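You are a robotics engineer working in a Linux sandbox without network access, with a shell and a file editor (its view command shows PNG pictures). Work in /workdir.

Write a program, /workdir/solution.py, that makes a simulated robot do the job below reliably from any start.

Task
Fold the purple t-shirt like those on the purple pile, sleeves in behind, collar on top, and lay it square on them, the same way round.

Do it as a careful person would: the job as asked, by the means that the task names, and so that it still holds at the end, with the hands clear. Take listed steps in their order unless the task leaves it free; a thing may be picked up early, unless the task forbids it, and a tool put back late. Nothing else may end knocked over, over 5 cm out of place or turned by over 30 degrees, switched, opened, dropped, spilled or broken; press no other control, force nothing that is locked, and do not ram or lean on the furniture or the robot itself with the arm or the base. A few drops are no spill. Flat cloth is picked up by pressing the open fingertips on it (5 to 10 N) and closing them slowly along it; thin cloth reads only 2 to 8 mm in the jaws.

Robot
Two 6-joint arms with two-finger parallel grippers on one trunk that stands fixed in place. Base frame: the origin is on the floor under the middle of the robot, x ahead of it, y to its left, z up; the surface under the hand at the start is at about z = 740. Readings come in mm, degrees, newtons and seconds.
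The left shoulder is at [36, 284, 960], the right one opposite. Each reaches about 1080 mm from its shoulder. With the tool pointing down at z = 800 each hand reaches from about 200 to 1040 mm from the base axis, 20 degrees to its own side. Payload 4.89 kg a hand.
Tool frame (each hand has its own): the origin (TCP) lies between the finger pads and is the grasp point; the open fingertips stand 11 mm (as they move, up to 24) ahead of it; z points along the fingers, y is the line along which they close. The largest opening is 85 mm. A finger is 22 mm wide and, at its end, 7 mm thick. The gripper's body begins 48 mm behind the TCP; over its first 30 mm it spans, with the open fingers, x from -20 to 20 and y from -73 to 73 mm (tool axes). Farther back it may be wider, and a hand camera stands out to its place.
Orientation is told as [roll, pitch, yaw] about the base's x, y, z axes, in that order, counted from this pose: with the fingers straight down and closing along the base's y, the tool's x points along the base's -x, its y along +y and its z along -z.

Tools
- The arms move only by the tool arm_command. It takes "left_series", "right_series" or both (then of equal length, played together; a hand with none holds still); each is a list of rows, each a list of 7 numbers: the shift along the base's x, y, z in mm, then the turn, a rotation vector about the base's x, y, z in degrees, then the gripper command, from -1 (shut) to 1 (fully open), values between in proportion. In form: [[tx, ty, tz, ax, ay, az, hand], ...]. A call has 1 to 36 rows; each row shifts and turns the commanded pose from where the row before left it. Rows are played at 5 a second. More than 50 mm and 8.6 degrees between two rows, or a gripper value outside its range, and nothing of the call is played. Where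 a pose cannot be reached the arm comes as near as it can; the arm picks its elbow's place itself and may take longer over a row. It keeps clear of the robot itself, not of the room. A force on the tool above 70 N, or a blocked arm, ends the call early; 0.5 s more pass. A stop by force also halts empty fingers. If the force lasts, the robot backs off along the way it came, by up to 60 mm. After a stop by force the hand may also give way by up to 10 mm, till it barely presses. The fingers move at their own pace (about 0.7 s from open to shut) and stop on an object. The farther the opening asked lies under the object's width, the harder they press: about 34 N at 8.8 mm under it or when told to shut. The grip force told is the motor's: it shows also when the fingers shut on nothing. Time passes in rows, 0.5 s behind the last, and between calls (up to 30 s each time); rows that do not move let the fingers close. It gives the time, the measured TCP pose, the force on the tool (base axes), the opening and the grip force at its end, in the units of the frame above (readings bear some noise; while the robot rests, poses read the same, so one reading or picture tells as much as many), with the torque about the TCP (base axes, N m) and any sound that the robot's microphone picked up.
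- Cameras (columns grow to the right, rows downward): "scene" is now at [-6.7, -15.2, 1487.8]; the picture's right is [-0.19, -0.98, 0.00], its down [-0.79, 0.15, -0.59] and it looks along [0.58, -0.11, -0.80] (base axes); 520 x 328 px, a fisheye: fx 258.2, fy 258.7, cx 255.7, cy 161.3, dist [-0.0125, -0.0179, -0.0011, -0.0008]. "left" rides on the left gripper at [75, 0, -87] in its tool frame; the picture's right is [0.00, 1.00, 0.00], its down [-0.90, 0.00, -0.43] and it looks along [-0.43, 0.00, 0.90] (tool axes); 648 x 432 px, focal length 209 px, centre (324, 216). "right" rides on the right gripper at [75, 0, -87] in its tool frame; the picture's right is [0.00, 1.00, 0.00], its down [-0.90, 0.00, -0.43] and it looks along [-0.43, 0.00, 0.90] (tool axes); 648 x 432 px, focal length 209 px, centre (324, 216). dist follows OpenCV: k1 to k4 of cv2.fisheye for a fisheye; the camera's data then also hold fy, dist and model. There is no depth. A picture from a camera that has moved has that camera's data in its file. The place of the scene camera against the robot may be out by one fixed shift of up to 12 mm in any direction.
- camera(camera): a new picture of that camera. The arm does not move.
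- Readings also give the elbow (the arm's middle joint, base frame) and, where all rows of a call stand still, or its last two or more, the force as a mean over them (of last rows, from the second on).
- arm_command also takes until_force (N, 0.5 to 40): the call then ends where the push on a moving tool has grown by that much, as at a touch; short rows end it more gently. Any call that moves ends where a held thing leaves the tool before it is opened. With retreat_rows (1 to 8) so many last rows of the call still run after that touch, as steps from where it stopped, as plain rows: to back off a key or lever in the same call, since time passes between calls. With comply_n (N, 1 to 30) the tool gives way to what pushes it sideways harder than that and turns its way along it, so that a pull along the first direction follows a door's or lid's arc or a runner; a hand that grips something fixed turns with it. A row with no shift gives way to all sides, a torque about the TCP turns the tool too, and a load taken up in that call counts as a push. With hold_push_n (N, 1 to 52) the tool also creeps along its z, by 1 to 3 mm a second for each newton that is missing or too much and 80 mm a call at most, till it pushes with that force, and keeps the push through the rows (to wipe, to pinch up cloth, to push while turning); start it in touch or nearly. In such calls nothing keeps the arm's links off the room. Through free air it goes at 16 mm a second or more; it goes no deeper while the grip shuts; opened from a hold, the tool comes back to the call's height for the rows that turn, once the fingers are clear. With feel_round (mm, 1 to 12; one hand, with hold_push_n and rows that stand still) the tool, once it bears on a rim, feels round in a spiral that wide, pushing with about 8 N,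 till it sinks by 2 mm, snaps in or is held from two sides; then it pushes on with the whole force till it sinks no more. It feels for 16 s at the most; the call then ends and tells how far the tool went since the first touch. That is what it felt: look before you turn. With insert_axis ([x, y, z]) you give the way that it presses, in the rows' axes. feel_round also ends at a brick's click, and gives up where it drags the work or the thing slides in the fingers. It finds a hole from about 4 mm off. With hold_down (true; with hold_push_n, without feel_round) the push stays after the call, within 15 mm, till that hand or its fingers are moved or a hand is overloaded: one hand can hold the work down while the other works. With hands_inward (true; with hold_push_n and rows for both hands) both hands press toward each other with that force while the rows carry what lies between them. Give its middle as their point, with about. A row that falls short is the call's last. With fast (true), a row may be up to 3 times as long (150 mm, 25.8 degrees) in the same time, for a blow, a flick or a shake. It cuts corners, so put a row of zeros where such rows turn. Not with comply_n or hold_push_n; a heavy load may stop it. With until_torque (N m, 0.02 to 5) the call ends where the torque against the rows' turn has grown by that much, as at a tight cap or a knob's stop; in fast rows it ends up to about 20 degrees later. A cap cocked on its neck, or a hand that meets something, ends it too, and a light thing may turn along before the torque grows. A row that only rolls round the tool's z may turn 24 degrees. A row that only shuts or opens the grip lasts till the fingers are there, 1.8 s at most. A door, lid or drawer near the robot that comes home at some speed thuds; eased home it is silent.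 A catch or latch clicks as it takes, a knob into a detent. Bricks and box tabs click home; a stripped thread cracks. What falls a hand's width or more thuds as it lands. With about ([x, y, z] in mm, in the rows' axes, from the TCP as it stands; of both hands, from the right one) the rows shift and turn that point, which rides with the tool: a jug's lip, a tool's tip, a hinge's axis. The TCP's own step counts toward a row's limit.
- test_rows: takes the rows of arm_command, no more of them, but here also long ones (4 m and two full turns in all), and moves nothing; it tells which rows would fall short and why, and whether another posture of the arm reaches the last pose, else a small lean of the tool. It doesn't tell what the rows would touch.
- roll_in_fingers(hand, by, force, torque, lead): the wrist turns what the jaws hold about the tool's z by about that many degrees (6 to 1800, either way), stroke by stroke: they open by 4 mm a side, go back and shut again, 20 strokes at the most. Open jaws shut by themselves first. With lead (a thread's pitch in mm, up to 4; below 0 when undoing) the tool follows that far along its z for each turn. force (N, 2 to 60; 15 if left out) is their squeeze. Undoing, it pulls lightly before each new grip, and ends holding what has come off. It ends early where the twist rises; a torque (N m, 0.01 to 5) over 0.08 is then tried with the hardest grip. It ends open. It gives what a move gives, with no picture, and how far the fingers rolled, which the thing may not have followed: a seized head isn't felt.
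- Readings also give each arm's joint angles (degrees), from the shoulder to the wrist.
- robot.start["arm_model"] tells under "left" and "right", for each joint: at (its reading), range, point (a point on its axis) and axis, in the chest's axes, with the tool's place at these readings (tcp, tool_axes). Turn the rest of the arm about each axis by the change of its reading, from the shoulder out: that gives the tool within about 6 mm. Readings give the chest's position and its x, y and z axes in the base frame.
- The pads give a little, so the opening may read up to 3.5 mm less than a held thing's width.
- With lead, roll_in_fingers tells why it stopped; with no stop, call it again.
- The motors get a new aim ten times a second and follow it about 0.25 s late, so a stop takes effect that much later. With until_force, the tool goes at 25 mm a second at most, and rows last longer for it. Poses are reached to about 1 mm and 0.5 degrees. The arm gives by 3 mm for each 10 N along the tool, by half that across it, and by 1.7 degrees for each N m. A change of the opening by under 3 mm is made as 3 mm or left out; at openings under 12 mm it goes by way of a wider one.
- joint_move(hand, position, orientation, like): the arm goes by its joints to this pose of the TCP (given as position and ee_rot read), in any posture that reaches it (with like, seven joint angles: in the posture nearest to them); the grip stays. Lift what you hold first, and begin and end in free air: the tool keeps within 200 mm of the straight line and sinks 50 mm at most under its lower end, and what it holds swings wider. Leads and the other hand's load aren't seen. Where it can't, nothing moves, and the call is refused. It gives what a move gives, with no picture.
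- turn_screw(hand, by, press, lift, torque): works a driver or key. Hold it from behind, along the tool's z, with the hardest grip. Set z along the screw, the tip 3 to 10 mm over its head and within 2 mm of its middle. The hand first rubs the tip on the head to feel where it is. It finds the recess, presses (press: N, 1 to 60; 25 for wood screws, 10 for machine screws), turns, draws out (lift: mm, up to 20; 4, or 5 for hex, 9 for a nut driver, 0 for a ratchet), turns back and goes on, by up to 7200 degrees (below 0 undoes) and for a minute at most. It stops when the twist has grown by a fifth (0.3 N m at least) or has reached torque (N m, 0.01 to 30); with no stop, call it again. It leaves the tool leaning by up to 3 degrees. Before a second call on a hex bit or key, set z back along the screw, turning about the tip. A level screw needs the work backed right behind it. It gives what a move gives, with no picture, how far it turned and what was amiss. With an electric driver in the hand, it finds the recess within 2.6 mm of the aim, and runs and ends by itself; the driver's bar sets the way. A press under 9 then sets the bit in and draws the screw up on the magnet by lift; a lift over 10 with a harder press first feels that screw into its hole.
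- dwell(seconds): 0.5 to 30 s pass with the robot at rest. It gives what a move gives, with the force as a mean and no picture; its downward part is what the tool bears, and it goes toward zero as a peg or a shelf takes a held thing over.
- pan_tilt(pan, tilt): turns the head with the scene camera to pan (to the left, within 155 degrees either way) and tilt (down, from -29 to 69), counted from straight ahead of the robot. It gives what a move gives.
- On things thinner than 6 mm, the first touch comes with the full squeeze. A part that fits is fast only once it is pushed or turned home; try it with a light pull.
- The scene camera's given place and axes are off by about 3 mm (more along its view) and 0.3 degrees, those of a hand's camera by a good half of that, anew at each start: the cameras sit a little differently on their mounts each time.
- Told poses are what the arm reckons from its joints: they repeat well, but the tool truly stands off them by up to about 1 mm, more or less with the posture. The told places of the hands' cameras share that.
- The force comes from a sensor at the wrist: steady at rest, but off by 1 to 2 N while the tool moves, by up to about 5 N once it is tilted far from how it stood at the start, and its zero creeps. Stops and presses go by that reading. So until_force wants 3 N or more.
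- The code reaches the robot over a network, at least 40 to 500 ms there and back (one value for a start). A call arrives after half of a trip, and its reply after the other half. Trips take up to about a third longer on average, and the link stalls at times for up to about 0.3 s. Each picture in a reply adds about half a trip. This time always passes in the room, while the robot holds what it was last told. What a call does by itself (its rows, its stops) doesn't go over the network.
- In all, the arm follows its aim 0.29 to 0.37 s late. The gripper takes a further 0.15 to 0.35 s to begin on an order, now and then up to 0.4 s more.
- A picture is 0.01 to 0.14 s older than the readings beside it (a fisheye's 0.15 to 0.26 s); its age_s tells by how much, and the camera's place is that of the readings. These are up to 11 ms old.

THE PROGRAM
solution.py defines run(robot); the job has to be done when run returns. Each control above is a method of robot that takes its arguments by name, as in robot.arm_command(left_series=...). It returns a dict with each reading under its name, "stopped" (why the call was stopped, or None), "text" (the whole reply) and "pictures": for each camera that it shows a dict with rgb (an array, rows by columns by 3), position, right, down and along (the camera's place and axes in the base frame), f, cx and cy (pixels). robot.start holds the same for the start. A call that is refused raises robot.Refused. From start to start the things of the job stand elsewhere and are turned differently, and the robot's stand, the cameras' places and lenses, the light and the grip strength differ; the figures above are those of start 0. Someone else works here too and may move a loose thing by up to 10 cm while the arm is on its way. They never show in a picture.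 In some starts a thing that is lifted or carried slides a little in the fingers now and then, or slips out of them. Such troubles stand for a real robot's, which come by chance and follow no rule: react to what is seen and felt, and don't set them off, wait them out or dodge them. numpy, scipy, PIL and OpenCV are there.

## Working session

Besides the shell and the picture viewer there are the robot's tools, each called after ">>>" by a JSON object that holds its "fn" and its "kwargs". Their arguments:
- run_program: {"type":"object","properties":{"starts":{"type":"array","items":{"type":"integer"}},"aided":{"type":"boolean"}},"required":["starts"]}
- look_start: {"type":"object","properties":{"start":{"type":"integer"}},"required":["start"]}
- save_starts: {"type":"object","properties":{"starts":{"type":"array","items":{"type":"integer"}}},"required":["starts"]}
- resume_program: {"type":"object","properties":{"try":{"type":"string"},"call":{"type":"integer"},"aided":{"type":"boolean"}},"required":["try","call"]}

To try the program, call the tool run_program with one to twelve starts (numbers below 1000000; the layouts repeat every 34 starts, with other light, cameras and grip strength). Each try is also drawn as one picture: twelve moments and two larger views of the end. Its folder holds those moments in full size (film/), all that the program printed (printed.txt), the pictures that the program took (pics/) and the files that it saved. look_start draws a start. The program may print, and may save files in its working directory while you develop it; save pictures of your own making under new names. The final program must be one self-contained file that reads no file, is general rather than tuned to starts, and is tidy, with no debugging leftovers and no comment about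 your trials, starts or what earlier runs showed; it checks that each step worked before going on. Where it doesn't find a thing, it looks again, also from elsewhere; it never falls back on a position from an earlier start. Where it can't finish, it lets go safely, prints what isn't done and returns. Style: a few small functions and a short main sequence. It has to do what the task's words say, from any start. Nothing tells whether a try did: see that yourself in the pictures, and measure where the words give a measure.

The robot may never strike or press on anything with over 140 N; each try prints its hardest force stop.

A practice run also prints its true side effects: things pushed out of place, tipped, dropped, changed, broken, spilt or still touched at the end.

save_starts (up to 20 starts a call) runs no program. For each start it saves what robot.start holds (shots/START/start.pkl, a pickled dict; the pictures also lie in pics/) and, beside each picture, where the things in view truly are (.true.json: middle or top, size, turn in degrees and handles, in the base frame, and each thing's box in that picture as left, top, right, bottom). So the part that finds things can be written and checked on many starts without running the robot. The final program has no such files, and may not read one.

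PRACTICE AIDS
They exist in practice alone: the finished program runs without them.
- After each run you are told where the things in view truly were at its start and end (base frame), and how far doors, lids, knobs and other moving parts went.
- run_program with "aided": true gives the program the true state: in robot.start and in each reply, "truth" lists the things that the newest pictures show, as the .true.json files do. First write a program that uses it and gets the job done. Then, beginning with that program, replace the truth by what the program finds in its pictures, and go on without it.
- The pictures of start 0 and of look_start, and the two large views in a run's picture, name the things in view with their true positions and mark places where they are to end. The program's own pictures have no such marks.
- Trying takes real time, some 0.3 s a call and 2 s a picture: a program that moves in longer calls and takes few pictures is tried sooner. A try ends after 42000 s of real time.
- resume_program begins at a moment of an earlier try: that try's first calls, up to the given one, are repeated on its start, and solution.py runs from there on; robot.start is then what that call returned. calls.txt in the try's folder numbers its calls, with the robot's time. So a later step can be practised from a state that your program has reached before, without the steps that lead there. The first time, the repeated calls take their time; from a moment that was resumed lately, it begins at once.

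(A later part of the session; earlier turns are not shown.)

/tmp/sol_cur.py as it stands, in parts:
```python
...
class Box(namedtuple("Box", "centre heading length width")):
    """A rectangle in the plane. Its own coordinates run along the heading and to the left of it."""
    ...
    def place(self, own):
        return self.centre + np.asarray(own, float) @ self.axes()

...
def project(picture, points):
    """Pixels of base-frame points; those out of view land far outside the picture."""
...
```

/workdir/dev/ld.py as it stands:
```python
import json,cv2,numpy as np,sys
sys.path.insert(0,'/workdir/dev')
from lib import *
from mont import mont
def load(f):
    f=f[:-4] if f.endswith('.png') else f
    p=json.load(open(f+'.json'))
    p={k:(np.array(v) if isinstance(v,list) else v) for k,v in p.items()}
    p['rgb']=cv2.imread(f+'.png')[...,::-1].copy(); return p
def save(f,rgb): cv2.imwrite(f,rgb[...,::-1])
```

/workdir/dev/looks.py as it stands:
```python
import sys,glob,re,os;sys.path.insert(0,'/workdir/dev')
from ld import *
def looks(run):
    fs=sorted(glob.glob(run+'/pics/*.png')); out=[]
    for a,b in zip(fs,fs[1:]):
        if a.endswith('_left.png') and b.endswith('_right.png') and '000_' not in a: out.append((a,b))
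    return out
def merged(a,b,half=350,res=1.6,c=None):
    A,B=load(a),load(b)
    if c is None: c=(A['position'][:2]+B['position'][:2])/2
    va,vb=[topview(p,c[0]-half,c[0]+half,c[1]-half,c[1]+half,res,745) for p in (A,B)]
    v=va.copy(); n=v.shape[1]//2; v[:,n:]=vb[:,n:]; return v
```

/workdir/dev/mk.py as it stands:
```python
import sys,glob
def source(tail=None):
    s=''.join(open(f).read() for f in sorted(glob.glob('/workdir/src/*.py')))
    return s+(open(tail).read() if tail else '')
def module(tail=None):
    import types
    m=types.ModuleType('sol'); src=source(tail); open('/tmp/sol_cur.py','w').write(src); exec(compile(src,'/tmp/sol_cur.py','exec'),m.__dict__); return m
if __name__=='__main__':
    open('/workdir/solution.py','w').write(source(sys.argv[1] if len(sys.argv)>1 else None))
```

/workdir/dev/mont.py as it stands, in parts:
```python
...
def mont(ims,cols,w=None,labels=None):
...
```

```bash
cd /workdir; cat dev/lib.py dev/mont.py; ls runs/007_start31 runs/007_start31/pics; cat runs/007_start31/printed.txt | cut -c1-220 | head -150
```

```text
import numpy as np, cv2, time
from scipy.spatial.transform import Rotation as Rot
HANDS=('left','right')
R0=np.diag([-1.,1.,-1.])
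def rot(rpy): return Rot.from_euler('xyz',rpy,degrees=True)
def project(p,P):
    d=np.asarray(P,float)-p['position']
    x,y,z=d@p['right'],d@p['down'],d@p['along']
    if p.get('model')=='fisheye':
        r=np.hypot(x,y)+1e-9; t=np.arctan2(r,z); k=p['dist']
        td=t*(1+k[0]*t**2+k[1]*t**4+k[2]*t**6+k[3]*t**8)
        u,v=p['cx']+p['f']*td*x/r,p['cy']+p['fy']*td*y/r
        bad=t>1.25
    else:
        bad=z<1; z=np.maximum(z,1)
        u,v=p['cx']+p['f']*x/z,p['cy']+p['f']*y/z
    return np.stack([np.where(bad,-1e4,u),np.where(bad,-1e4,v)],-1)
def topview(p,x0,x1,y0,y1,res,z=740):
    X,Y=np.meshgrid(np.arange(x1,x0,-res),np.arange(y1,y0,-res),indexing='ij')
    uv=project(p,np.stack([X,Y,np.full(X.shape,z)],-1)).astype(np.float32)
    return cv2.remap(p['rgb'],uv[...,0],uv[...,1],cv2.INTER_CUBIC)
class Rig:
    def __init__(s,robot):
        s.r=robot; s.last=robot.start; s.t0=time.time()
        s.pos={h:np.array(s.last[h+'_position'],float) for h in HANDS}
        s.rot={h:rot(s.last[h+'_ee_rot']) for h in HANDS}
        s.grip={h:(1. if s.last[h+'_opening']>80 else -1. if s.last[h+'_gripper_force']>5 else s.last[h+'_opening']/42.5-1) for h in HANDS}
    def note(s,o,tag=''):
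        s.last=o
        print(tag,'t=%.1f real=%.0f'%(o['clock'],time.time()-s.t0),o['stopped'],*[(h[0],o[h+'_position'],o[h+'_ee_rot'],'F',o[h+'_contact_force'],o[h+'_opening']) for h in HANDS],list(o.get('pictures',{})))
        for t in o.get('truth',[]) or []:
            if t['name']=='purple t-shirt': print('     ',{k:v for k,v in t.items() if k not in('name','box')})
    def go(s,step=45,n=None,hold=0,tag='',**kw):
        goals={h:kw.pop(h) for h in HANDS if h in kw}
        d={}
        N=1
        for h,g in goals.items():
            p=s.pos[h] if g.get('p') is None else np.array(g['p'],float)
            r=s.rot[h] if g.get('r') is None else rot(g['r'])
            rv=(r*s.rot[h].inv()).as_rotvec(degrees=True)
            d[h]=(p-s.pos[h],rv,g.get('g',s.grip[h]),p,r)
            N=max(N,int(np.ceil(np.linalg.norm(d[h][0])/step)),int(np.ceil(np.linalg.norm(rv)/8)))
        N=max(N,n or 1)
        ser={h:[[*(v[0]/N),*(v[1]/N),s.grip[h]+(v[2]-s.grip[h])*(i+1)/N] for i in range(N)]+[[0]*6+[v[2]]]*hold for h,v in d.items()}
        for k in range(0,N+hold,36):
            o=s.r.arm_command(**{h+'_series':[[float(x) for x in r] for r in v[k:k+36]] for h,v in ser.items()},**kw)
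        for h,v in d.items():
            s.grip[h]=v[2]
            if o['stopped'] or 'hold_push_n' in kw: s.pos[h]=np.array(o[h+'_position'],float); s.rot[h]=v[4]
            else: s.pos[h],s.rot[h]=v[3],v[4]
        s.note(o,tag); return o
    def pic(s,c):
        o=s.r.camera(camera=c); s.note(o,'pic '+c) if 'clock' in o else None
        return o['pictures'][c]
def tee(o):
    return [t for t in o['truth'] if t['name']=='purple t-shirt'][0]
def gcmd(w): return w/42.5-1
def tipz(w): return 24-13*(w/85)**2
def pinch(g,w=50,push=7,n=3,z=742,**at):
    g.go(**{h:dict(p=[a[0],a[1],z+tipz(w)+70],r=[0,0,a[2]],g=gcmd(w)) for h,a in at.items()},tag='over')
    g.go(**{h:dict(p=[a[0],a[1],z+tipz(w)+6]) for h,a in at.items()},tag='down')
    rows=[[0]*6+[gcmd(w)]]*4+[[0]*6+[gcmd(w)+(-1-gcmd(w))*(i+1)/n] for i in range(n)]
    o=g.r.arm_command(**{h+'_series':rows for h in at},hold_push_n=push)
    for h in at: g.grip[h]=-1; g.pos[h]=np.array(o[h+'_position'],float)
    g.note(o,'pinch')
def rows(g,tag='',fast=False,**ser):
    o=g.r.arm_command(**{h+'_series':[[float(x) for x in r]+[0.]*(6-len(r))+[g.grip[h]] for r in v] for h,v in ser.items()},fast=fast)
    for h,v in ser.items():
        for r in v:
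            g.pos[h]=g.pos[h]+np.array(r[:3],float)
            if len(r)>3: g.rot[h]=Rot.from_rotvec(r[3:6],degrees=True)*g.rot[h]
    g.note(o,tag); return o
def heapframe(T):
    a=np.array(T['own_corners'][0][:2]);b=np.array(T['neck'][:2])
    a0=np.array([435,20.]);b0=np.array([645,-64.])
    th=np.arctan2(*(b-a)[::-1])-np.arctan2(*(b0-a0)[::-1])
    M=np.array([[np.cos(th),-np.sin(th)],[np.sin(th),np.cos(th)]])
    return lambda x,y,yaw:[*(M@(np.array([x,y])-(a0+b0)/2)+(a+b)/2),yaw+np.degrees(th)]
def startid(robot):
    import glob,pickle
    for f in glob.glob('/workdir/shots/*/start.pkl'):
        s=pickle.load(open(f,'rb'))
        if s['head pan, tilt']==robot.start['head pan, tilt'] and s['left_position']==robot.start['left_position']: return int(f.split('/')[-2])
import cv2,numpy as np,sys
def mont(ims,cols,w=None,labels=None):
    out=[]
    for i,im in enumerate(ims):
        if isinstance(im,str): im=cv2.imread(im)
        if w: im=cv2.resize(im,(w,int(im.shape[0]*w/im.shape[1])),interpolation=cv2.INTER_AREA if w<im.shape[1] else cv2.INTER_CUBIC)
        im=im.copy()
        if labels: 
            cv2.putText(im,str(labels[i]),(4,16),0,0.5,(0,0,0),3);cv2.putText(im,str(labels[i]),(4,16),0,0.5,(0,255,255),1)
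        out.append(im)
    H=max(i.shape[0] for i in out);W=max(i.shape[1] for i in out)
    rows=(len(out)+cols-1)//cols
    M=np.zeros((rows*H,cols*W,3),np.uint8)
    for i,im in enumerate(out): M[i//cols*H:i//cols*H+im.shape[0],i%cols*W:i%cols*W+im.shape[1]]=im
    return M
if __name__=='__main__':
    o,cols,w=sys.argv[1],int(sys.argv[2]),int(sys.argv[3]);f=sys.argv[4:]
    cv2.imwrite(o,mont(f,cols,w,[x[-24:] for x in f]))
runs/007_start31:
calls.txt
film
film.png
pics
printed.txt
solution.py

runs/007_start31/pics:
000_left.json
000_left.png
000_right.json
000_right.png
000_scene.json
000_scene.png
003_left.json
003_left.png
005_right.json
005_right.png
015_right.json
015_right.png
016_scene.json
016_scene.png
024_scene.json
024_scene.png
031_left.json
031_left.png
032_right.json
032_right.png
033_scene.json
033_scene.png
042_scene.json
042_scene.png
043_scene.json
043_scene.png
050_left.json
050_left.png
051_right.json
051_right.png
052_scene.json
052_scene.png
061_scene.json
061_scene.png
062_scene.json
062_scene.png
069_left.json
069_left.png
070_right.json
070_right.png
071_scene.json
071_scene.png
089_left.json
089_left.png
090_right.json
090_right.png
107_left.json
107_left.png
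108_right.json
108_right.png
117_left.json
117_left.png
118_right.json
118_right.png
124_scene.json
124_scene.png
126_scene.json
126_scene.png
132_right.json
132_right.png
133_scene.json
133_scene.png
135_right.json
135_right.png
31 Thu Dec 31 15:19:34 2026
{'w': 32, 'n': 1, 'dir': 'along', 'shake': 1, 'step': 35, 'two': False, 'half': 'hem', 'last': 'two'}
#0 start t=0.0 real=0 l(635 97 1022|0 0 -0|F 0 0 0|o 85.2) r(670 -345 1093|0 0 0|F 0 0 0|o 85.2) 
     T 561 -57 742 | 709 -133 742 | 720 -107 756 | 616 -11 741 N 782 -103 748 open 0.2 top 822.0 
Box(centre=array([740., 120.]), heading=90.0, length=np.float64(1296.0), width=np.float64(804.0)) Box(centre=array([ 655., -340.]), heading=-5.0, length=244, width=215)
#1 pan_ti  t=1.5 real=4 l(635 97 1022|0 0 -0|F 0 -0 0|o 85.2) r(670 -345 1093|0 0 0|F -0 0 0|o 85.2) 
     T 561 -57 742 | 709 -133 742 | 720 -107 756 | 616 -11 741 N 782 -103 748 open 0.2 top 822.0 
#2 arm_co  t=5.0 real=12 l(659 55 1192|0 -0 -90|F 0 0 -0|o 85.2) r(661 -204 1191|-0 0 90|F 1 0 -0|o 85.2) 
     T 561 -57 742 | 709 -133 742 | 720 -107 756 | 616 -11 741 N 782 -103 748 open 0.2 top 822.0 
#5 arm_co  t=8.9 real=25 l(659 55 1192|0 -0 -90|F 0 0 0|o 85.2) r(449 -400 1163|0 -0 0|F 0 0 -1|o 85.2) 
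     T 561 -57 742 | 709 -133 742 | 720 -107 756 | 616 -11 741 N 782 -103 748 open 0.2 top 822.0 
== pinch {'left': (array([773., -65., 740.]), 10, array([0., 0.]))}
#6 arm_co  t=13.0 real=58 l(774 -65 770|-0 0 10|F 0 0 -0|o 45.2) r(450 -400 1163|0 -0 0|F 1 1 -0|o 85.2) 
     T 561 -57 742 | 709 -133 742 | 720 -107 756 | 616 -11 741 N 782 -102 747 open 0.2 top 821.0 
#7 arm_co  t=19.4 real=426 l(775 -66 768|0 0 10|F -1 1 8|o 6.8) r(449 -400 1163|0 -0 0|F 0 1 -0|o 85.2) 
     T 561 -57 742 | 710 -133 742 | 727 -109 758 | 616 -11 741 N 779 -79 747 open 0.19 top 820.0 
== strip Box(centre=array([667., -28.]), heading=60, length=0, width=0) 0.0
#8 arm_co  t=23.4 real=607 l(608 -108 1355|-19 -18 13|F 0 -1 -1|o 4.0) r(449 -400 1163|0 -0 0|F -0 0 0|o 85.2) 
     T 595 -152 859 | 542 -68 872 | 596 -184 1177 | 642 -130 1109 N 620 -128 1337 open 0.1 top 1351.0 
#9 arm_co  t=27.1 real=703 l(842 275 893|-0 -0 10|F 1 -1 0|o 4.0) r(450 -400 1163|0 -0 0|F 1 0 0|o 85.2) 
     T 657 -47 742 | 632 57 742 | 798 151 789 | 822 162 741 N 847 265 870 open 0.29 top 884.0 
#10 arm_co  t=30.6 real=840 l(842 275 893|-0 -0 10|F 0 -0 0|o 4.0) r(637 -80 992|0 -0 60|F 0 0 -0|o 32.0) 
     T 657 -47 742 | 632 57 742 | 798 151 788 | 822 162 741 N 847 265 870 open 0.29 top 884.0 
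== tip [697.  -70.5]
== pinch {'right': (array([693., -53., 740.]), 14, array([0., 0.]))}
#13 arm_co  t=34.9 real=997 l(842 275 893|-0 -0 10|F 0 -0 -0|o 4.0) r(692 -53 768|0 0 14|F -0 -0 2|o 32.0) 
     T 657 -47 741 | 632 57 742 | 798 151 788 | 822 162 741 N 847 265 870 open 0.29 top 884.0 
#14 arm_co  t=41.4 real=1411 l(842 275 893|-0 -0 10|F -0 -0 -0|o 4.0) r(693 -52 768|0 0 14|F -1 1 8|o 2.8) 
     T 658 -52 741 | 632 57 741 | 798 150 788 | 822 161 741 N 847 265 870 open 0.28 top 884.0 
== lay1 Box(centre=array([417.,  97.]), heading=0, length=0, width=0) 0.07215202491707372
#15 arm_co  t=44.4 real=1554 l(757 317 1162|0 0 34|F 0 -1 -1|o 4.0) r(756 -124 1158|-0 0 38|F 0 1 -0|o 2.8) 
     T 742 -151 1100 | 714 -62 886 | 752 141 1112 | 765 212 937 N 765 310 1138 open 0.2 top 1153.0 
#16 arm_co  t=46.6 real=1644 l(757 342 1162|0 0 34|F 0 -3 -0|o 4.0) r(756 -149 1160|0 0 38|F 0 4 -0|o 2.8) stopped in row 4 (right hand): the force on the tool changed by as much as was asked; the 
     T 745 -163 1091 | 718 -52 907 | 684 220 1030 | 770 200 964 N 764 333 1126 open 0.19 top 1153.0 
== width 490.2133423338414
#17 arm_co  t=48.9 real=1729 l(757 342 1161|0 0 34|F 1 -4 -0|o 4.0) r(757 -148 1159|-0 -0 38|F 0 3 -1|o 2.8) 
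     T 747 -163 1090 | 714 -52 905 | 683 224 1026 | 775 200 963 N 764 333 1125 open 0.2 top 1152.0 
#19 arm_co  t=53.8 real=1898 l(417 339 774|0 -0 34|F 1 -2 1|o 4.0) r(416 -145 773|-0 0 38|F 0 3 1|o 2.8) 
     T 462 -162 742 | 623 -46 742 | 456 209 741 | 573 203 745 N 427 329 751 open 0.44 top 773.0 
#20 arm_co  t=55.5 real=1994 l(417 339 774|0 -0 34|F 0 -0 0|o 40.0) r(416 -145 773|-0 0 38|F 0 1 0|o 39.5) 
     T 467 -160 742 | 623 -46 742 | 456 204 741 | 574 204 743 N 437 316 750 open 0.45 top 776.0 
#21 arm_co  t=57.0 real=2064 l(416 339 884|0 -0 34|F 0 0 -0|o 40.0) r(416 -145 883|-0 0 38|F -0 1 -0|o 39.5) 
     T 467 -160 742 | 623 -46 742 | 456 204 741 | 574 204 743 N 426 318 767 open 0.46 top 776.0 
#22 arm_co  t=61.3 real=2091 l(617 227 1191|0 0 -90|F 1 1 -0|o 84.8) r(617 -33 1192|0 0 90|F 1 0 -0|o 85.2) 
     T 467 -160 742 | 623 -46 742 | 456 204 741 | 574 204 743 N 426 318 767 open 0.46 top 776.0 
== hem ('right', 'left') 0.02524536246569078
== pinch {'right': (array([ 457., -145.,  740.]), 33, array([0., 0.])), 'left': (array([608., -36., 740.]), 58, array([0., 0.]))}
#26 arm_co  t=67.6 real=2118 l(608 -38 770|0 -0 57|F 0 0 -1|o 32.5) r(457 -145 769|0 -0 33|F 1 0 2|o 32.5) 
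     T 470 -160 741 | 626 -44 742 | 456 204 741 | 574 204 743 N 426 318 767 open 0.46 top 776.0 
#27 arm_co  t=74.1 real=2320 l(608 -38 766|-0 0 57|F 0 -1 6|o 4.5) r(457 -144 768|-0 -0 33|F 1 1 7|o 2.8) 
     T 462 -147 741 | 615 -37 740 | 457 199 741 | 577 199 743 N 420 311 771 open 0.46 top 777.0 
#28 arm_co  t=77.7 real=2434 l(598 228 1289|0 -0 112|F 1 -0 -1|o 4.0) r(600 -34 1289|0 0 88|F 0 1 -1|o 2.0) 
     T 605 -32 1260 | 601 230 1257 | 567 311 897 | 658 -8 906 N 579 130 812 open 0.14 top 1279.0 
#29 arm_co  t=80.2 real=2519 l(599 260 1290|0 0 112|F 0 -3 -1|o 4.5) r(601 -67 1290|0 -0 88|F 1 4 -0|o 2.0) stopped in row 4 (right hand): the force on the tool changed by as much as was asked; the 
     T 605 -64 1261 | 601 261 1258 | 609 308 896 | 586 -64 900 N 599 116 821 open 0.1 top 1283.0 
== width 327.63214438468475
#30 arm_co  t=82.5 real=2626 l(600 261 1289|0 0 112|F 0 -4 -1|o 4.0) r(601 -67 1290|0 -0 88|F 1 4 -0|o 2.0) 
     T 606 -64 1261 | 602 261 1257 | 604 300 893 | 589 -62 899 N 600 113 820 open 0.1 top 1282.0 
== print pixels 359
== lay2 Box(centre=array([417., -28.]), heading=15, length=0, width=0) 1.6777434618811793
#33 arm_co  t=90.8 real=2993 l(376 126 773|0 0 127|F 1 -2 0|o 4.5) r(457 -182 773|-0 0 103|F 1 2 1|o 2.0) 
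     T 461 -179 746 | 384 130 745 | 670 260 741 | 782 -78 742 N 826 94 742 open 0.8 top 775.0 
#34 arm_co  t=92.5 real=3078 l(376 126 773|0 0 127|F 0 -1 0|o 40.0) r(458 -182 772|-0 0 103|F 0 1 0|o 40.0) 
     T 475 -174 748 | 398 132 747 | 670 260 741 | 782 -79 742 N 826 94 742 open 0.8 top 775.0 
#35 arm_co  t=93.9 real=3123 l(376 127 883|0 0 127|F 0 0 -0|o 40.5) r(457 -182 883|-0 0 103|F 0 -0 -1|o 40.0) 
     T 428 -177 767 | 399 115 748 | 670 260 741 | 782 -79 742 N 826 94 742 open 0.8 top 781.0 
#36 arm_co  t=100.6 real=3156 l(611 152 1193|0 -0 -90|F 0 -0 -0|o 85.2) r(611 -107 1193|-0 0 90|F 0 0 -0|o 85.2) 
     T 428 -177 767 | 399 115 748 | 670 260 741 | 782 -79 742 N 826 94 742 open 0.8 top 781.0 
== hem ('right', 'left') 0.0
== pinch {'right': (array([ 444., -170.,  740.]), -66, array([ 0., -0.])), 'left': (array([416., 108., 740.]), -113, array([-0., -0.]))}
#40 arm_co  t=107.1 real=3181 l(415 108 770|-0 0 -113|F 0 -0 -0|o 32.5) r(445 -170 770|-0 0 -66|F 0 1 1|o 32.0) 
     T 432 -174 742 | 399 114 745 | 670 260 741 | 782 -79 742 N 826 94 742 open 0.8 top 775.0 
#41 arm_co  t=113.6 real=3422 l(415 108 767|0 0 -113|F -1 1 7|o 4.0) r(446 -170 767|0 -0 -66|F 0 1 7|o 5.2) 
     T 442 -166 742 | 411 108 742 | 666 260 741 | 782 -79 742 N 825 95 742 open 0.8 top 775.0 
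#42 arm_co  t=117.1 real=3579 l(600 102 1290|0 0 -120|F 1 0 -1|o 3.5) r(599 -158 1290|-0 0 -72|F -0 0 -1|o 4.8) 
     T 596 -154 1265 | 591 108 1263 | 625 145 961 | 610 -150 894 N 654 71 858 open 0.16 top 1281.0 
#43 arm_co  t=119.5 real=3674 l(601 130 1290|0 0 -119|F 0 -1 -1|o 3.2) r(599 -186 1290|-0 0 -72|F 0 2 -1|o 4.8) stopped in row 4 (left hand): the force on the tool changed by as much as was asked; the c
     T 596 -181 1265 | 570 103 1227 | 609 143 953 | 604 -166 891 N 617 57 857 open 0.12 top 1280.0 
== width 316.3674073057307
#44 arm_co  t=121.8 real=3739 l(600 130 1290|0 0 -119|F 0 -2 -1|o 3.2) r(600 -186 1290|-0 0 -72|F 1 2 -0|o 4.8) 
     T 596 -181 1265 | 569 102 1229 | 598 156 953 | 604 -181 894 N 619 58 857 open 0.12 top 1280.0 
== print pixels 690
== lay2 Box(centre=array([417., -28.]), heading=15, length=0, width=0) 1.6596213713743821
#47 arm_co  t=130.2 real=3936 l(378 121 772|-0 -0 -104|F 1 -1 0|o 3.2) r(457 -177 773|0 0 -57|F 0 1 0|o 4.8) 
     T 453 -173 748 | 388 108 742 | 655 242 753 | 809 -87 749 N 786 157 742 open 0.81 top 773.0 
#48 arm_co  t=131.9 real=3974 l(378 121 772|-0 -0 -104|F 0 -0 0|o 40.5) r(457 -177 773|0 0 -57|F 0 0 -0|o 40.0) 
     T 452 -187 752 | 403 100 744 | 655 242 753 | 809 -88 749 N 786 157 742 open 0.81 top 773.0 
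#49 arm_co  t=133.4 real=3995 l(378 121 882|-0 -0 -104|F 1 -0 -0|o 40.5) r(457 -177 883|0 0 -57|F -1 0 -1|o 40.0) 
     T 442 -191 742 | 400 100 744 | 655 242 753 | 809 -88 749 N 786 157 742 open 0.82 top 773.0 
#50 arm_co  t=138.2 real=4005 l(610 153 1192|0 0 -90|F -0 -0 -1|o 84.8) r(609 -107 1192|-0 -0 90|F 0 1 -0|o 84.8) 
     T 442 -191 742 | 400 100 744 | 655 242 753 | 809 -88 749 N 786 157 742 open 0.82 top 773.0 
== own [[ -52. -137.]
 [  52.  137.]
 [ 344.  138.]
 [ 319. -225.]] 417.4101699767269
== side ('right', 'left') 0.03842148869237466 [[[421.  96.]
  [440.  62.]]

 [[647. 210.]
  [657. 193.]]]
#54 arm_co  t=142.6 real=4018 l(610 153 1192|0 0 -90|F 0 -1 -0|o 84.8) r(440 -479 1162|0 0 -0|F 0 1 -1|o 84.8) 
     T 442 -191 742 | 400 100 744 | 655 242 753 | 809 -88 749 N 786 157 742 open 0.82 top 773.0 
== pinch {'left': (array([647., 210., 740.]), 29, array([0., 0.]))}
#55 arm_co  t=147.1 real=4037 l(647 211 768|0 -0 29|F 1 -0 0|o 31.5) r(440 -479 1162|0 0 0|F 0 1 -0|o 84.8) 
     T 442 -191 742 | 400 100 744 | 655 244 745 | 809 -88 749 N 786 157 742 open 0.82 top 771.0 
#56 arm_co  t=153.6 real=4228 l(647 210 766|-0 -0 29|F 1 0 7|o 4.0) r(440 -479 1162|0 0 0|F -0 1 -0|o 84.8) 
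     T 444 -190 742 | 400 100 744 | 657 242 746 | 809 -88 749 N 781 161 742 open 0.81 top 770.0 
#57 arm_co  t=155.6 real=4333 l(657 193 771|0 0 29|F 0 -0 1|o 4.0) r(440 -479 1162|0 0 0|F 0 1 -1|o 84.8) 
     T 444 -190 742 | 401 100 744 | 664 233 745 | 809 -88 749 N 781 161 742 open 0.79 top 771.0 
#58 arm_co  t=157.3 real=4373 l(657 193 771|0 0 29|F 1 -0 -0|o 40.0) r(440 -479 1162|0 0 0|F 0 1 -1|o 84.8) 
     T 444 -190 742 | 400 100 744 | 662 235 749 | 809 -88 749 N 781 161 742 open 0.8 top 768.0 
#59 arm_co  t=158.8 real=4391 l(657 193 881|0 0 29|F 0 -0 -0|o 40.0) r(440 -479 1162|0 0 0|F 0 0 -1|o 84.8) 
     T 444 -190 742 | 400 100 744 | 663 235 748 | 809 -88 749 N 781 161 742 open 0.8 top 768.0 
#60 arm_co  t=159.9 real=4394 l(657 193 880|0 0 29|F 0 -0 -0|o 40.0) r(440 -480 1163|0 -0 0|F -1 1 -0|o 84.8) 
     T 444 -190 742 | 400 100 744 | 663 235 748 | 809 -88 749 N 781 161 742 open 0.8 top 768.0 
== pinch {'left': (array([421.,  96., 740.]), 29, array([0., 0.]))}
#61 arm_co  t=162.4 real=4409 l(420 95 770|0 0 29|F 0 -1 2|o 32.0) r(440 -480 1163|0 -0 0|F 0 -0 -0|o 84.8) 
     T 444 -190 742 | 400 100 742 | 663 235 748 | 809 -88 749 N 781 161 742 open 0.8 top 768.0 
#62 arm_co  t=168.9 real=4593 l(420 96 770|-0 0 29|F -1 0 8|o 4.8) r(440 -480 1163|0 -0 0|F 0 0 -1|o 84.8) 
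     T 441 -190 742 | 403 95 742 | 662 235 748 | 809 -88 749 N 781 161 742 open 0.8 top 768.0 
#63 arm_co  t=170.9 real=4647 l(440 61 772|0 -0 29|F 1 0 2|o 4.5) r(440 -481 1163|0 -0 0|F 0 0 -1|o 84.8) 
     T 441 -190 742 | 404 85 745 | 658 240 750 | 809 -88 749 N 781 161 742 open 0.77 top 775.0 
#64 arm_co  t=172.6 real=4684 l(440 61 772|0 -0 29|F 1 -0 1|o 40.5) r(440 -480 1163|0 -0 0|F 0 0 -1|o 84.8) 
     T 441 -191 742 | 398 88 745 | 658 240 750 | 809 -88 749 N 781 161 742 open 0.78 top 773.0 
#65 arm_co  t=174.1 real=4709 l(440 61 882|0 -0 29|F 0 -0 -1|o 40.5) r(440 -480 1163|0 -0 0|F 1 0 -1|o 84.8) 
     T 441 -191 742 | 398 88 745 | 658 240 750 | 809 -88 749 N 781 161 742 open 0.78 top 773.0 
#66 arm_co  t=179.1 real=4721 l(631 201 1191|0 -0 -90|F 1 -0 -0|o 85.2) r(630 -60 1192|-0 -0 90|F 0 1 -0|o 84.8) 
     T 441 -191 742 | 398 88 745 | 658 240 750 | 809 -88 749 N 781 161 742 open 0.78 top 773.0 
== side ('right', 'left') 0.0 [[[ 448. -171.]
  [ 430. -138.]]

 [[ 778.  -78.]
  [ 684.   93.]]]
#69 arm_co  t=184.0 real=4735 l(631 201 1191|0 -0 -90|F 1 -0 -0|o 85.2) r(440 -480 1161|0 0 0|F 0 0 -0|o 84.8) 
     T 441 -191 742 | 398 88 745 | 658 240 750 | 809 -88 749 N 781 161 742 open 0.78 top 773.0 
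== pinch {'left': (array([778., -78., 740.]), 29, array([0., 0.]))}
#70 arm_co  t=188.5 real=4756 l(778 -78 769|0 0 29|F 1 -0 -0|o 32.5) r(440 -480 1161|0 0 0|F 1 0 0|o 84.8) 
     T 441 -191 742 | 398 88 745 | 658 240 750 | 811 -88 745 N 781 161 742 open 0.78 top 773.0 
#71 arm_co  t=195.0 real=4972 l(780 -78 766|-0 0 29|F 2 -1 7|o 4.0) r(440 -480 1162|0 0 0|F 1 0 0|o 84.8) 
     T 441 -191 742 | 398 88 745 | 658 240 750 | 805 -77 745 N 781 161 742 open 0.78 top 773.0 
#72 arm_co  t=198.2 real=5046 l(683 92 772|0 -0 29|F 1 -1 2|o 2.0) r(440 -480 1161|0 0 0|F 1 -0 0|o 84.8) 
     T 443 -186 767 | 398 88 745 | 658 240 750 | 696 85 753 N 782 161 742 open 0.64 top 782.0 
#73 arm_co  t=199.9 real=5099 l(683 92 770|0 0 29|F 1 -0 0|o 40.0) r(440 -480 1161|0 0 0|F 1 -0 0|o 84.8) 
     T 446 -190 763 | 398 88 745 | 658 240 750 | 706 66 752 N 783 159 742 open 0.65 top 785.0 
#74 arm_co  t=201.4 real=5128 l(683 93 881|0 -0 29|F 0 -0 -0|o 40.0) r(440 -480 1161|0 0 0|F 1 0 -0|o 84.8) 
     T 447 -191 761 | 398 88 745 | 658 240 750 | 697 72 761 N 783 159 742 open 0.65 top 783.0 
#75 arm_co  t=202.5 real=5132 l(683 93 880|0 0 29|F 0 0 -0|o 40.0) r(440 -479 1162|-0 0 -0|F 0 0 -0|o 84.8) 
     T 447 -191 761 | 398 88 745 | 658 240 750 | 697 72 761 N 783 159 742 open 0.65 top 783.0 
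== pinch {'left': (array([ 448., -171.,  740.]), 29, array([0., 0.]))}
#76 arm_co  t=205.3 real=5155 l(448 -171 769|0 0 29|F 0 -0 0|o 32.0) r(440 -480 1162|-0 0 -0|F 0 0 -0|o 84.8) 
```

View /workdir/start0/pics/000_scene.png

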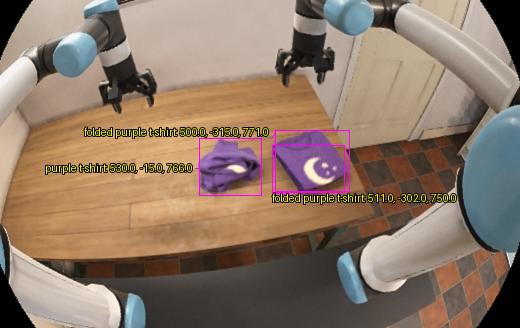

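```bash
cd /workdir; cat > /tmp/v1.py <<'E'
import sys;sys.path.insert(0,'/workdir/dev')
from looks import *
ims=[];lab=[]
for s,ks in ((31,(1,2)),(18,(1,2)),(24,(1,2))):
    L=looks('runs/007_start%d'%s)
    for k in ks:
        if k<len(L):
            v=merged(*L[k],half=320,res=1.25); ims.append(v[...,::-1]); lab.append('%d %s'%(s,L[k][0][-12:]))
cv2.imwrite('/tmp/m.png',mont(ims,3,None,lab))
E
python3 /tmp/v1.py; cat shots/0/pics/000_scene.true.json
```

```text
{"time_s": 0.0, "things": [{"name": "purple t-shirt", "centre": [530.0, -15.0, 766.0], "corners": [[432.0, 22.0, 750.0], [520.0, -133.0, 760.0], [671.0, -9.0, 746.0], [468.0, 87.0, 747.0]], "top_z": 822.0, "own_corners": [[435.0, 20.0, 742.0], [568.0, -80.0, 742.0], [583.0, -57.0, 756.0], [497.0, 57.0, 741.0]], "lies_open": 0.2, "neck": [645.0, -64.0, 748.0], "box": [199, 138, 261, 195]}, {"name": "folded purple t-shirt", "centre": [500.0, -315.0, 771.0], "size": [215.0, 244.0, 21.0], "yaw": -76.0, "tilt": 0, "foot_top_z": [761.0, 781.0], "box": [275, 130, 349, 191]}, {"name": "folded purple t-shirt", "centre": [511.0, -302.0, 750.0], "size": [215.0, 244.0, 21.0], "yaw": -78.0, "tilt": 0, "foot_top_z": [738.0, 762.0], "box": [272, 145, 344, 192]}]}
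```

View /tmp/m.png

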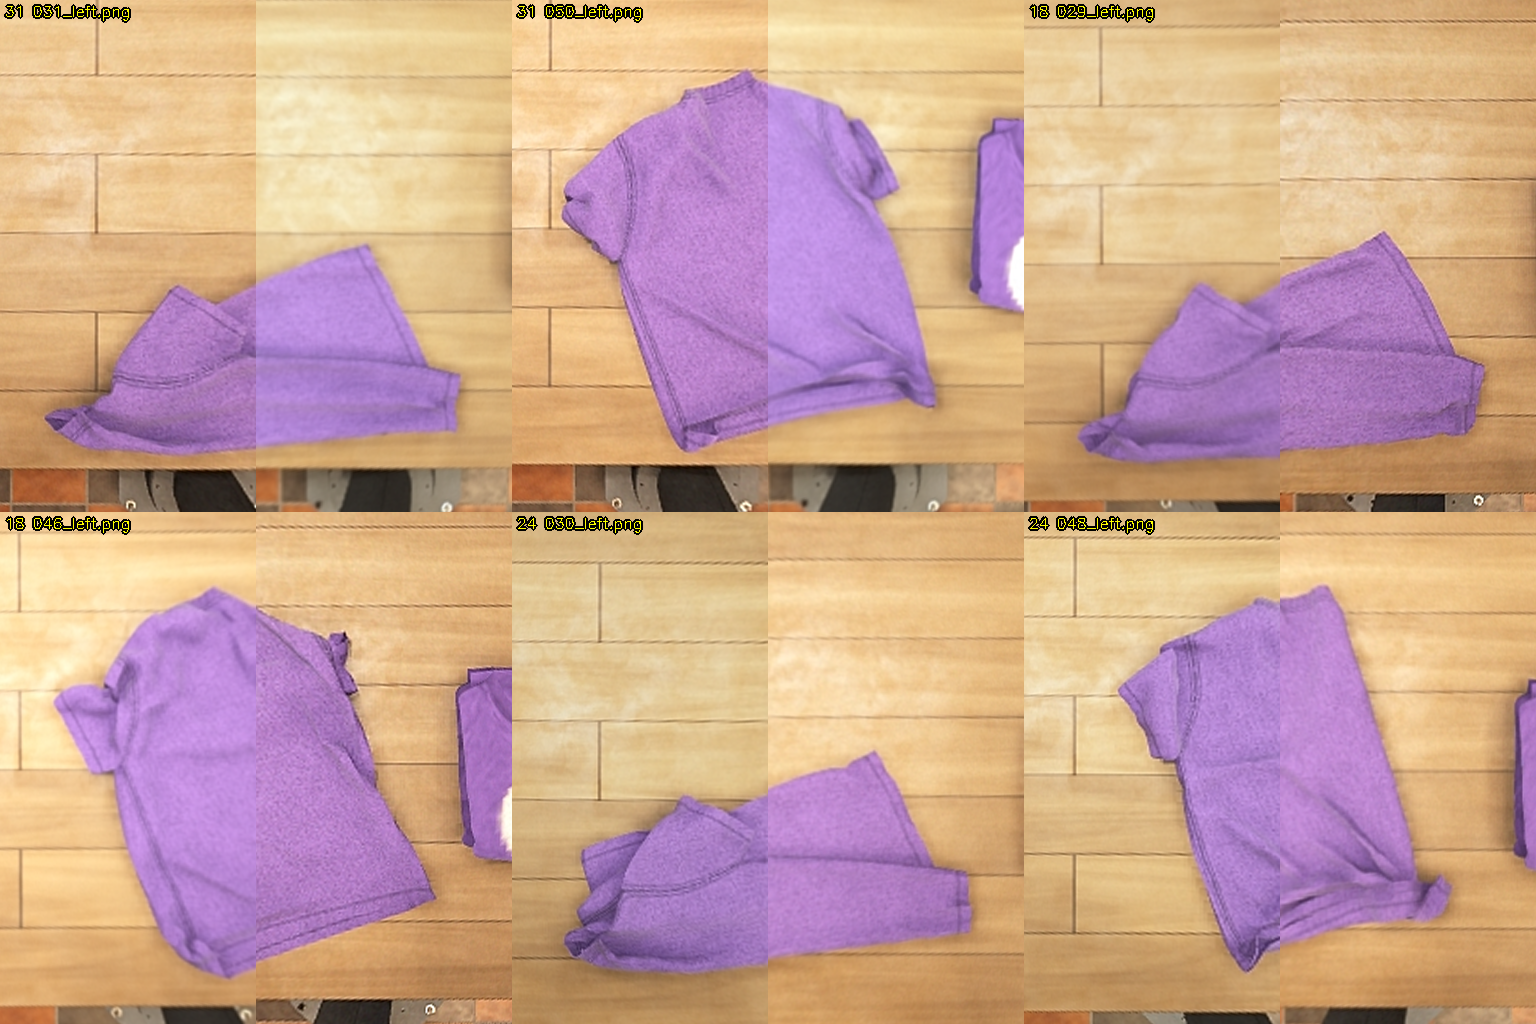

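```bash
cd /workdir; cat > /tmp/v1.py <<'E'
import sys;sys.path.insert(0,'/workdir/dev')
from looks import *
ims=[];lab=[]
for s in (4,18,30,31,24):
    L=looks('runs/007_start%d'%s)
    print(s,len(L))
    for k in (-4,-3,-2,-1):
        v=merged(*L[k],half=300,res=1.6); ims.append(v[...,::-1]); lab.append('%d %s'%(s,L[k][0][-12:]))
cv2.imwrite('/tmp/m.png',mont(ims,4,None,lab))
E
python3 /tmp/v1.py
```

```text
4 7
18 7
30 7
31 7
24 7
```

View /tmp/m.png

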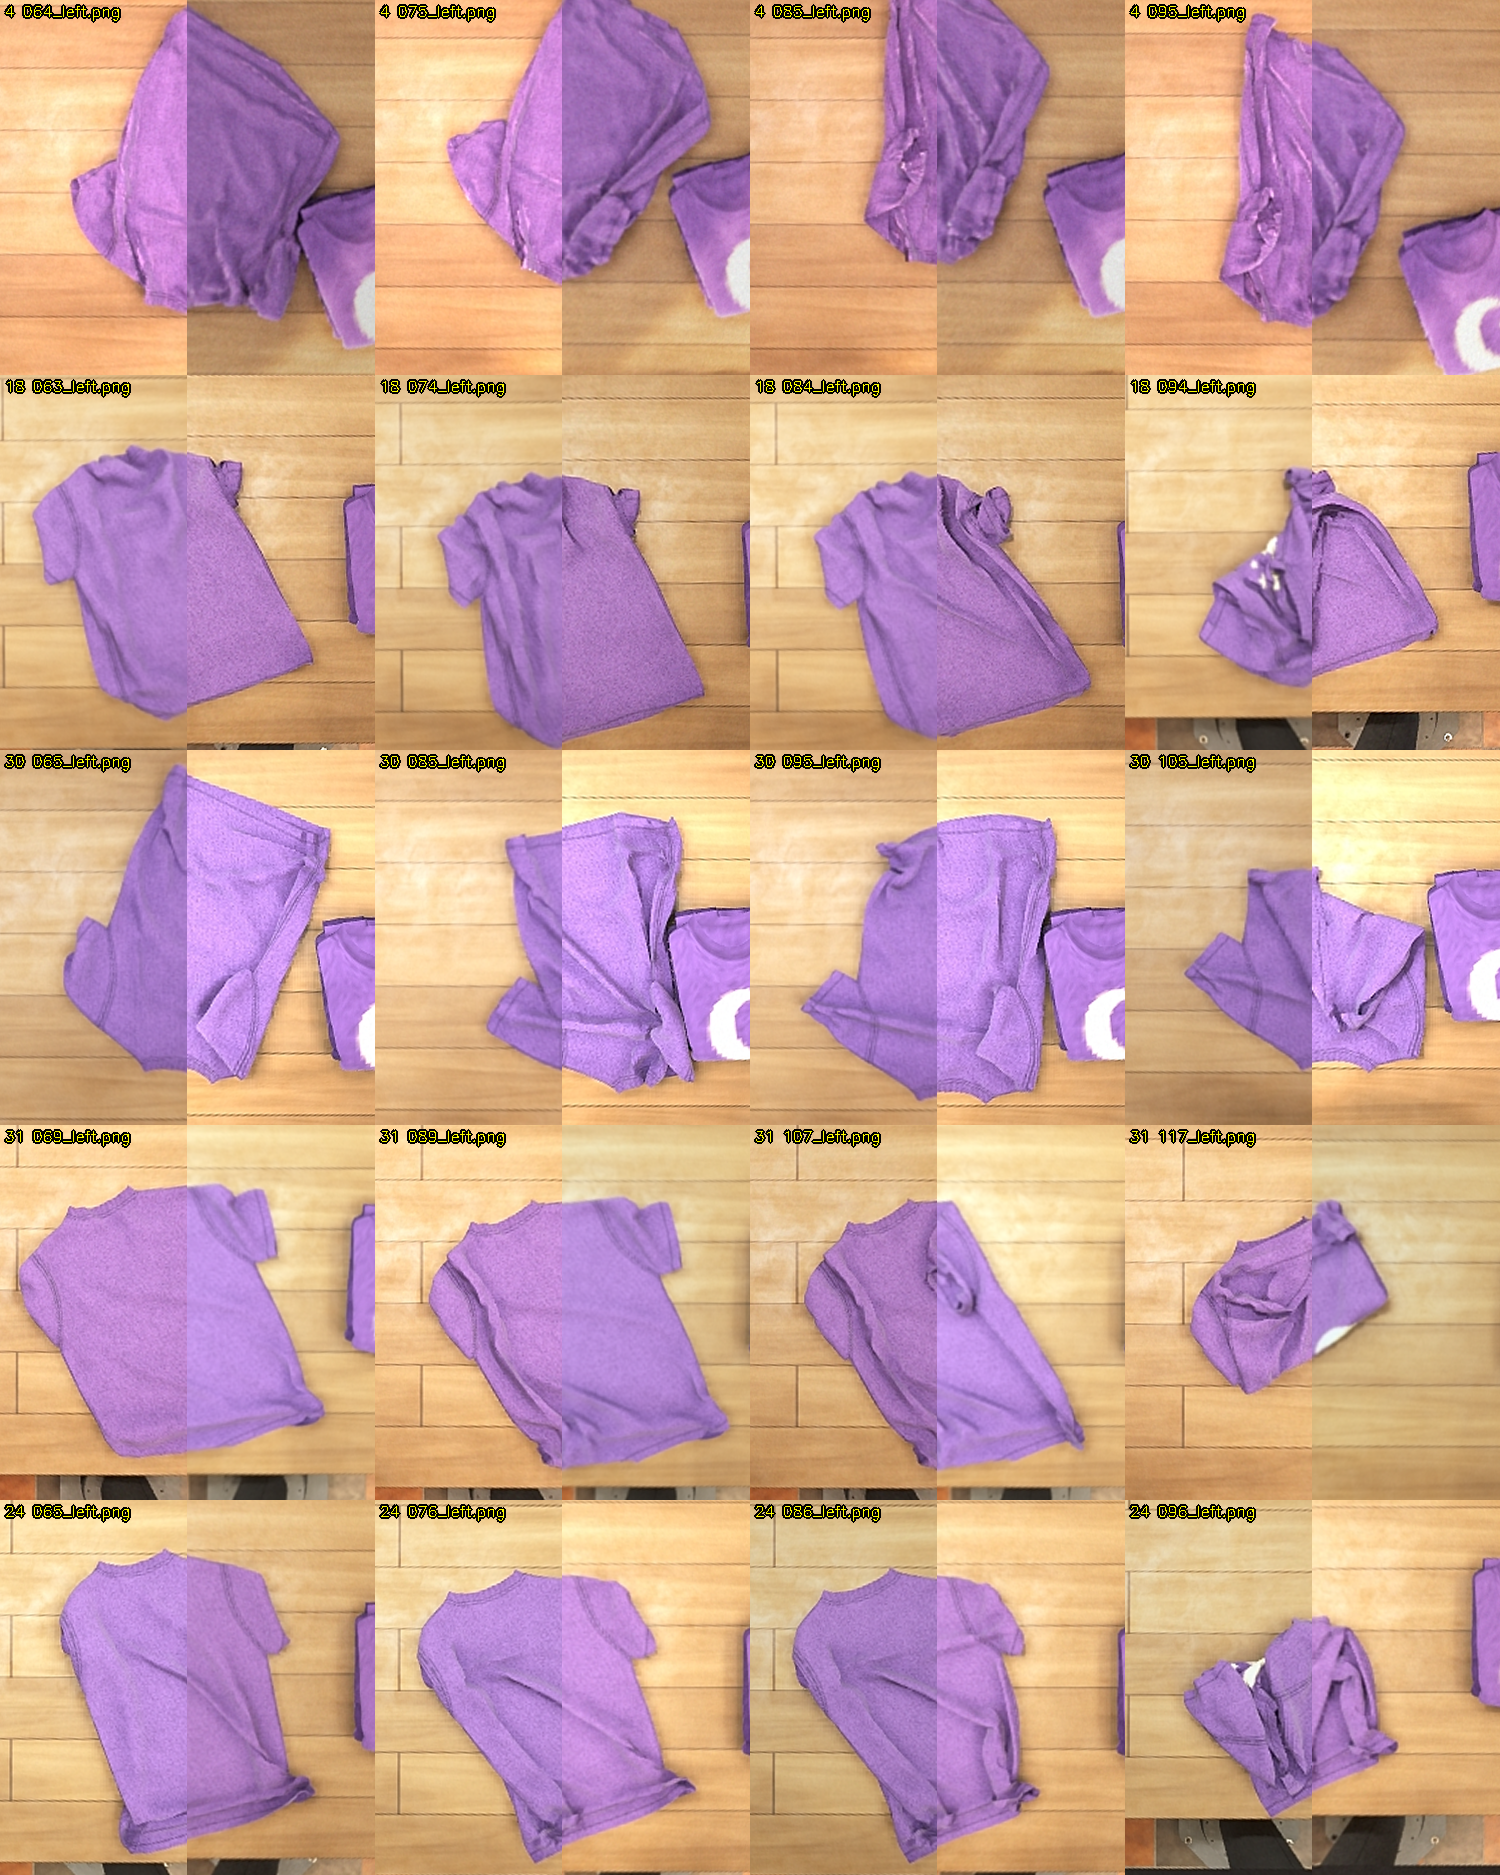

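```bash
cd /workdir; cat > /tmp/v2.py <<'E'
import sys;sys.path.insert(0,'/workdir/dev')
from looks import *
import mk; S=mk.module()
def rect(run,k,hem0,hem1,neck):
    a,b=looks(run)[k]; A,B=load(a),load(b)
    hm=(np.array(hem0)+hem1)/2; return A,B
ims=[]
for s,k,c,h in ((31,3,(600,45),23),(24,3,None,17),(18,3,None,24),(31,2,None,17)):
    a,b=looks('runs/007_start%d'%s)[k]; A,B=load(a),load(b)
    c=(A['position'][:2]+B['position'][:2])/2
    F=S.Box(c,h,0,0)
    U,V=np.meshgrid(np.arange(260,-300,-0.8),np.arange(300,-300,-0.8),indexing='ij')
    P=F.place(np.stack([U,V],-1)); P=np.concatenate([P,np.full(U.shape+(1,),743)],-1).astype(np.float32)
    va,vb=[cv2.remap(p['rgb'],S.project(p,P),None,cv2.INTER_CUBIC) for p in (A,B)]
    w=np.clip((P[...,1]-c[1])/60+.5,0,1)[...,None]
    v=(va*w+vb*(1-w)).astype(np.uint8)[...,::-1].copy()
    for t in range(-250,300,50):
        x=int((300-t)/.8); cv2.line(v,(x,0),(x,v.shape[0]),(0,0,0),1); cv2.putText(v,str(t),(x+2,12),0,.4,(0,0,0))
        y=int((260-t)/.8); cv2.line(v,(0,y),(v.shape[1],y),(0,0,0),1); cv2.putText(v,str(t),(2,y-2),0,.4,(0,0,0))
    ims.append(v)
cv2.imwrite('/tmp/m.png',mont(ims,2))
E
python3 /tmp/v2.py
for s in 0 4 7 11 17 18 21 22 24 26 30 31; do echo "S$s $(sed -n 2p runs/007_start$s/printed.txt | cut -c1-32)"; awk '/^== pinch/{p=$0; n=0; next} /^#/{if(p!=""){n++; if(n==2){l=$0; gsub(/.*l\([^)]*o /,"",l); split(l,a,")"); r=$0; gsub(/.*r\([^)]*\|o /,"",r); split(r,b,")"); printf "%s%s  ", (p~/left/? "L" a[1]:""), (p~/right/? "R" b[1]:""); p=""}}} END{print ""}' runs/007_start$s/printed.txt; done
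```

```text
S0 {'w': 45, 'n': 2, 'dir': 'across
L6.0  R5.5  L8.8R2.8  L8.8R7.2  
S4 {'w': 45, 'n': 2, 'dir': 'along'
L6.5  R6.5  L5.5R4.3  L7.6R5.2  L7.2R4.3  L5.2R4.0  L0.0R0.0  L4.0R1.9  
S7 {'w': 32, 'n': 2, 'dir': 'across
L4.3  R6.8  L6.8R2.4  L5.5R2.9  
S11 {'w': 45, 'n': 2, 'dir': 'along'
L4.3  R4.3  L4.9R2.9  L0.0R0.0  
S17 {'w': 45, 'n': 2, 'dir': 'across
L4.3  R6.4  L3.2R6.4  L4.3R4.8  
S18 {'w': 32, 'n': 2, 'dir': 'along'
L4.0  R2.4  L4.0R2.0  L3.6R3.6  L6.0R2.8  L2.4R2.0  L3.6R0.0  R5.6  
S21 {'w': 45, 'n': 1, 'dir': 'across
L6.0  R5.2  L0.0R0.0  L0.0R0.0  
S22 {'w': 45, 'n': 1, 'dir': 'along'
L5.5  R8.1  L3.9R4.8  L3.7R4.4  
S24 {'w': 32, 'n': 1, 'dir': 'across
L5.5  R3.9  L2.3R4.3  L2.3R4.3  L2.3R3.1  L3.5R3.5  L2.7R0.0  R4.3  
S26 {'w': 45, 'n': 1, 'dir': 'along'
L4.8  R4.1  L0.0R0.0  L0.0R0.0  
S30 {'w': 45, 'n': 1, 'dir': 'across
L6.8  R4.8  L3.6R4.0  L3.6R6.0  L6.0  R3.6  L5.6R6.4  L0.0R2.0  L3.2R2.0  
S31 {'w': 32, 'n': 1, 'dir': 'along'
L6.8  R2.8  L4.5R2.8  L4.0R5.2  L4.0  L4.8  L4.0  L3.2  L4.5R6.8  R4.5  
```

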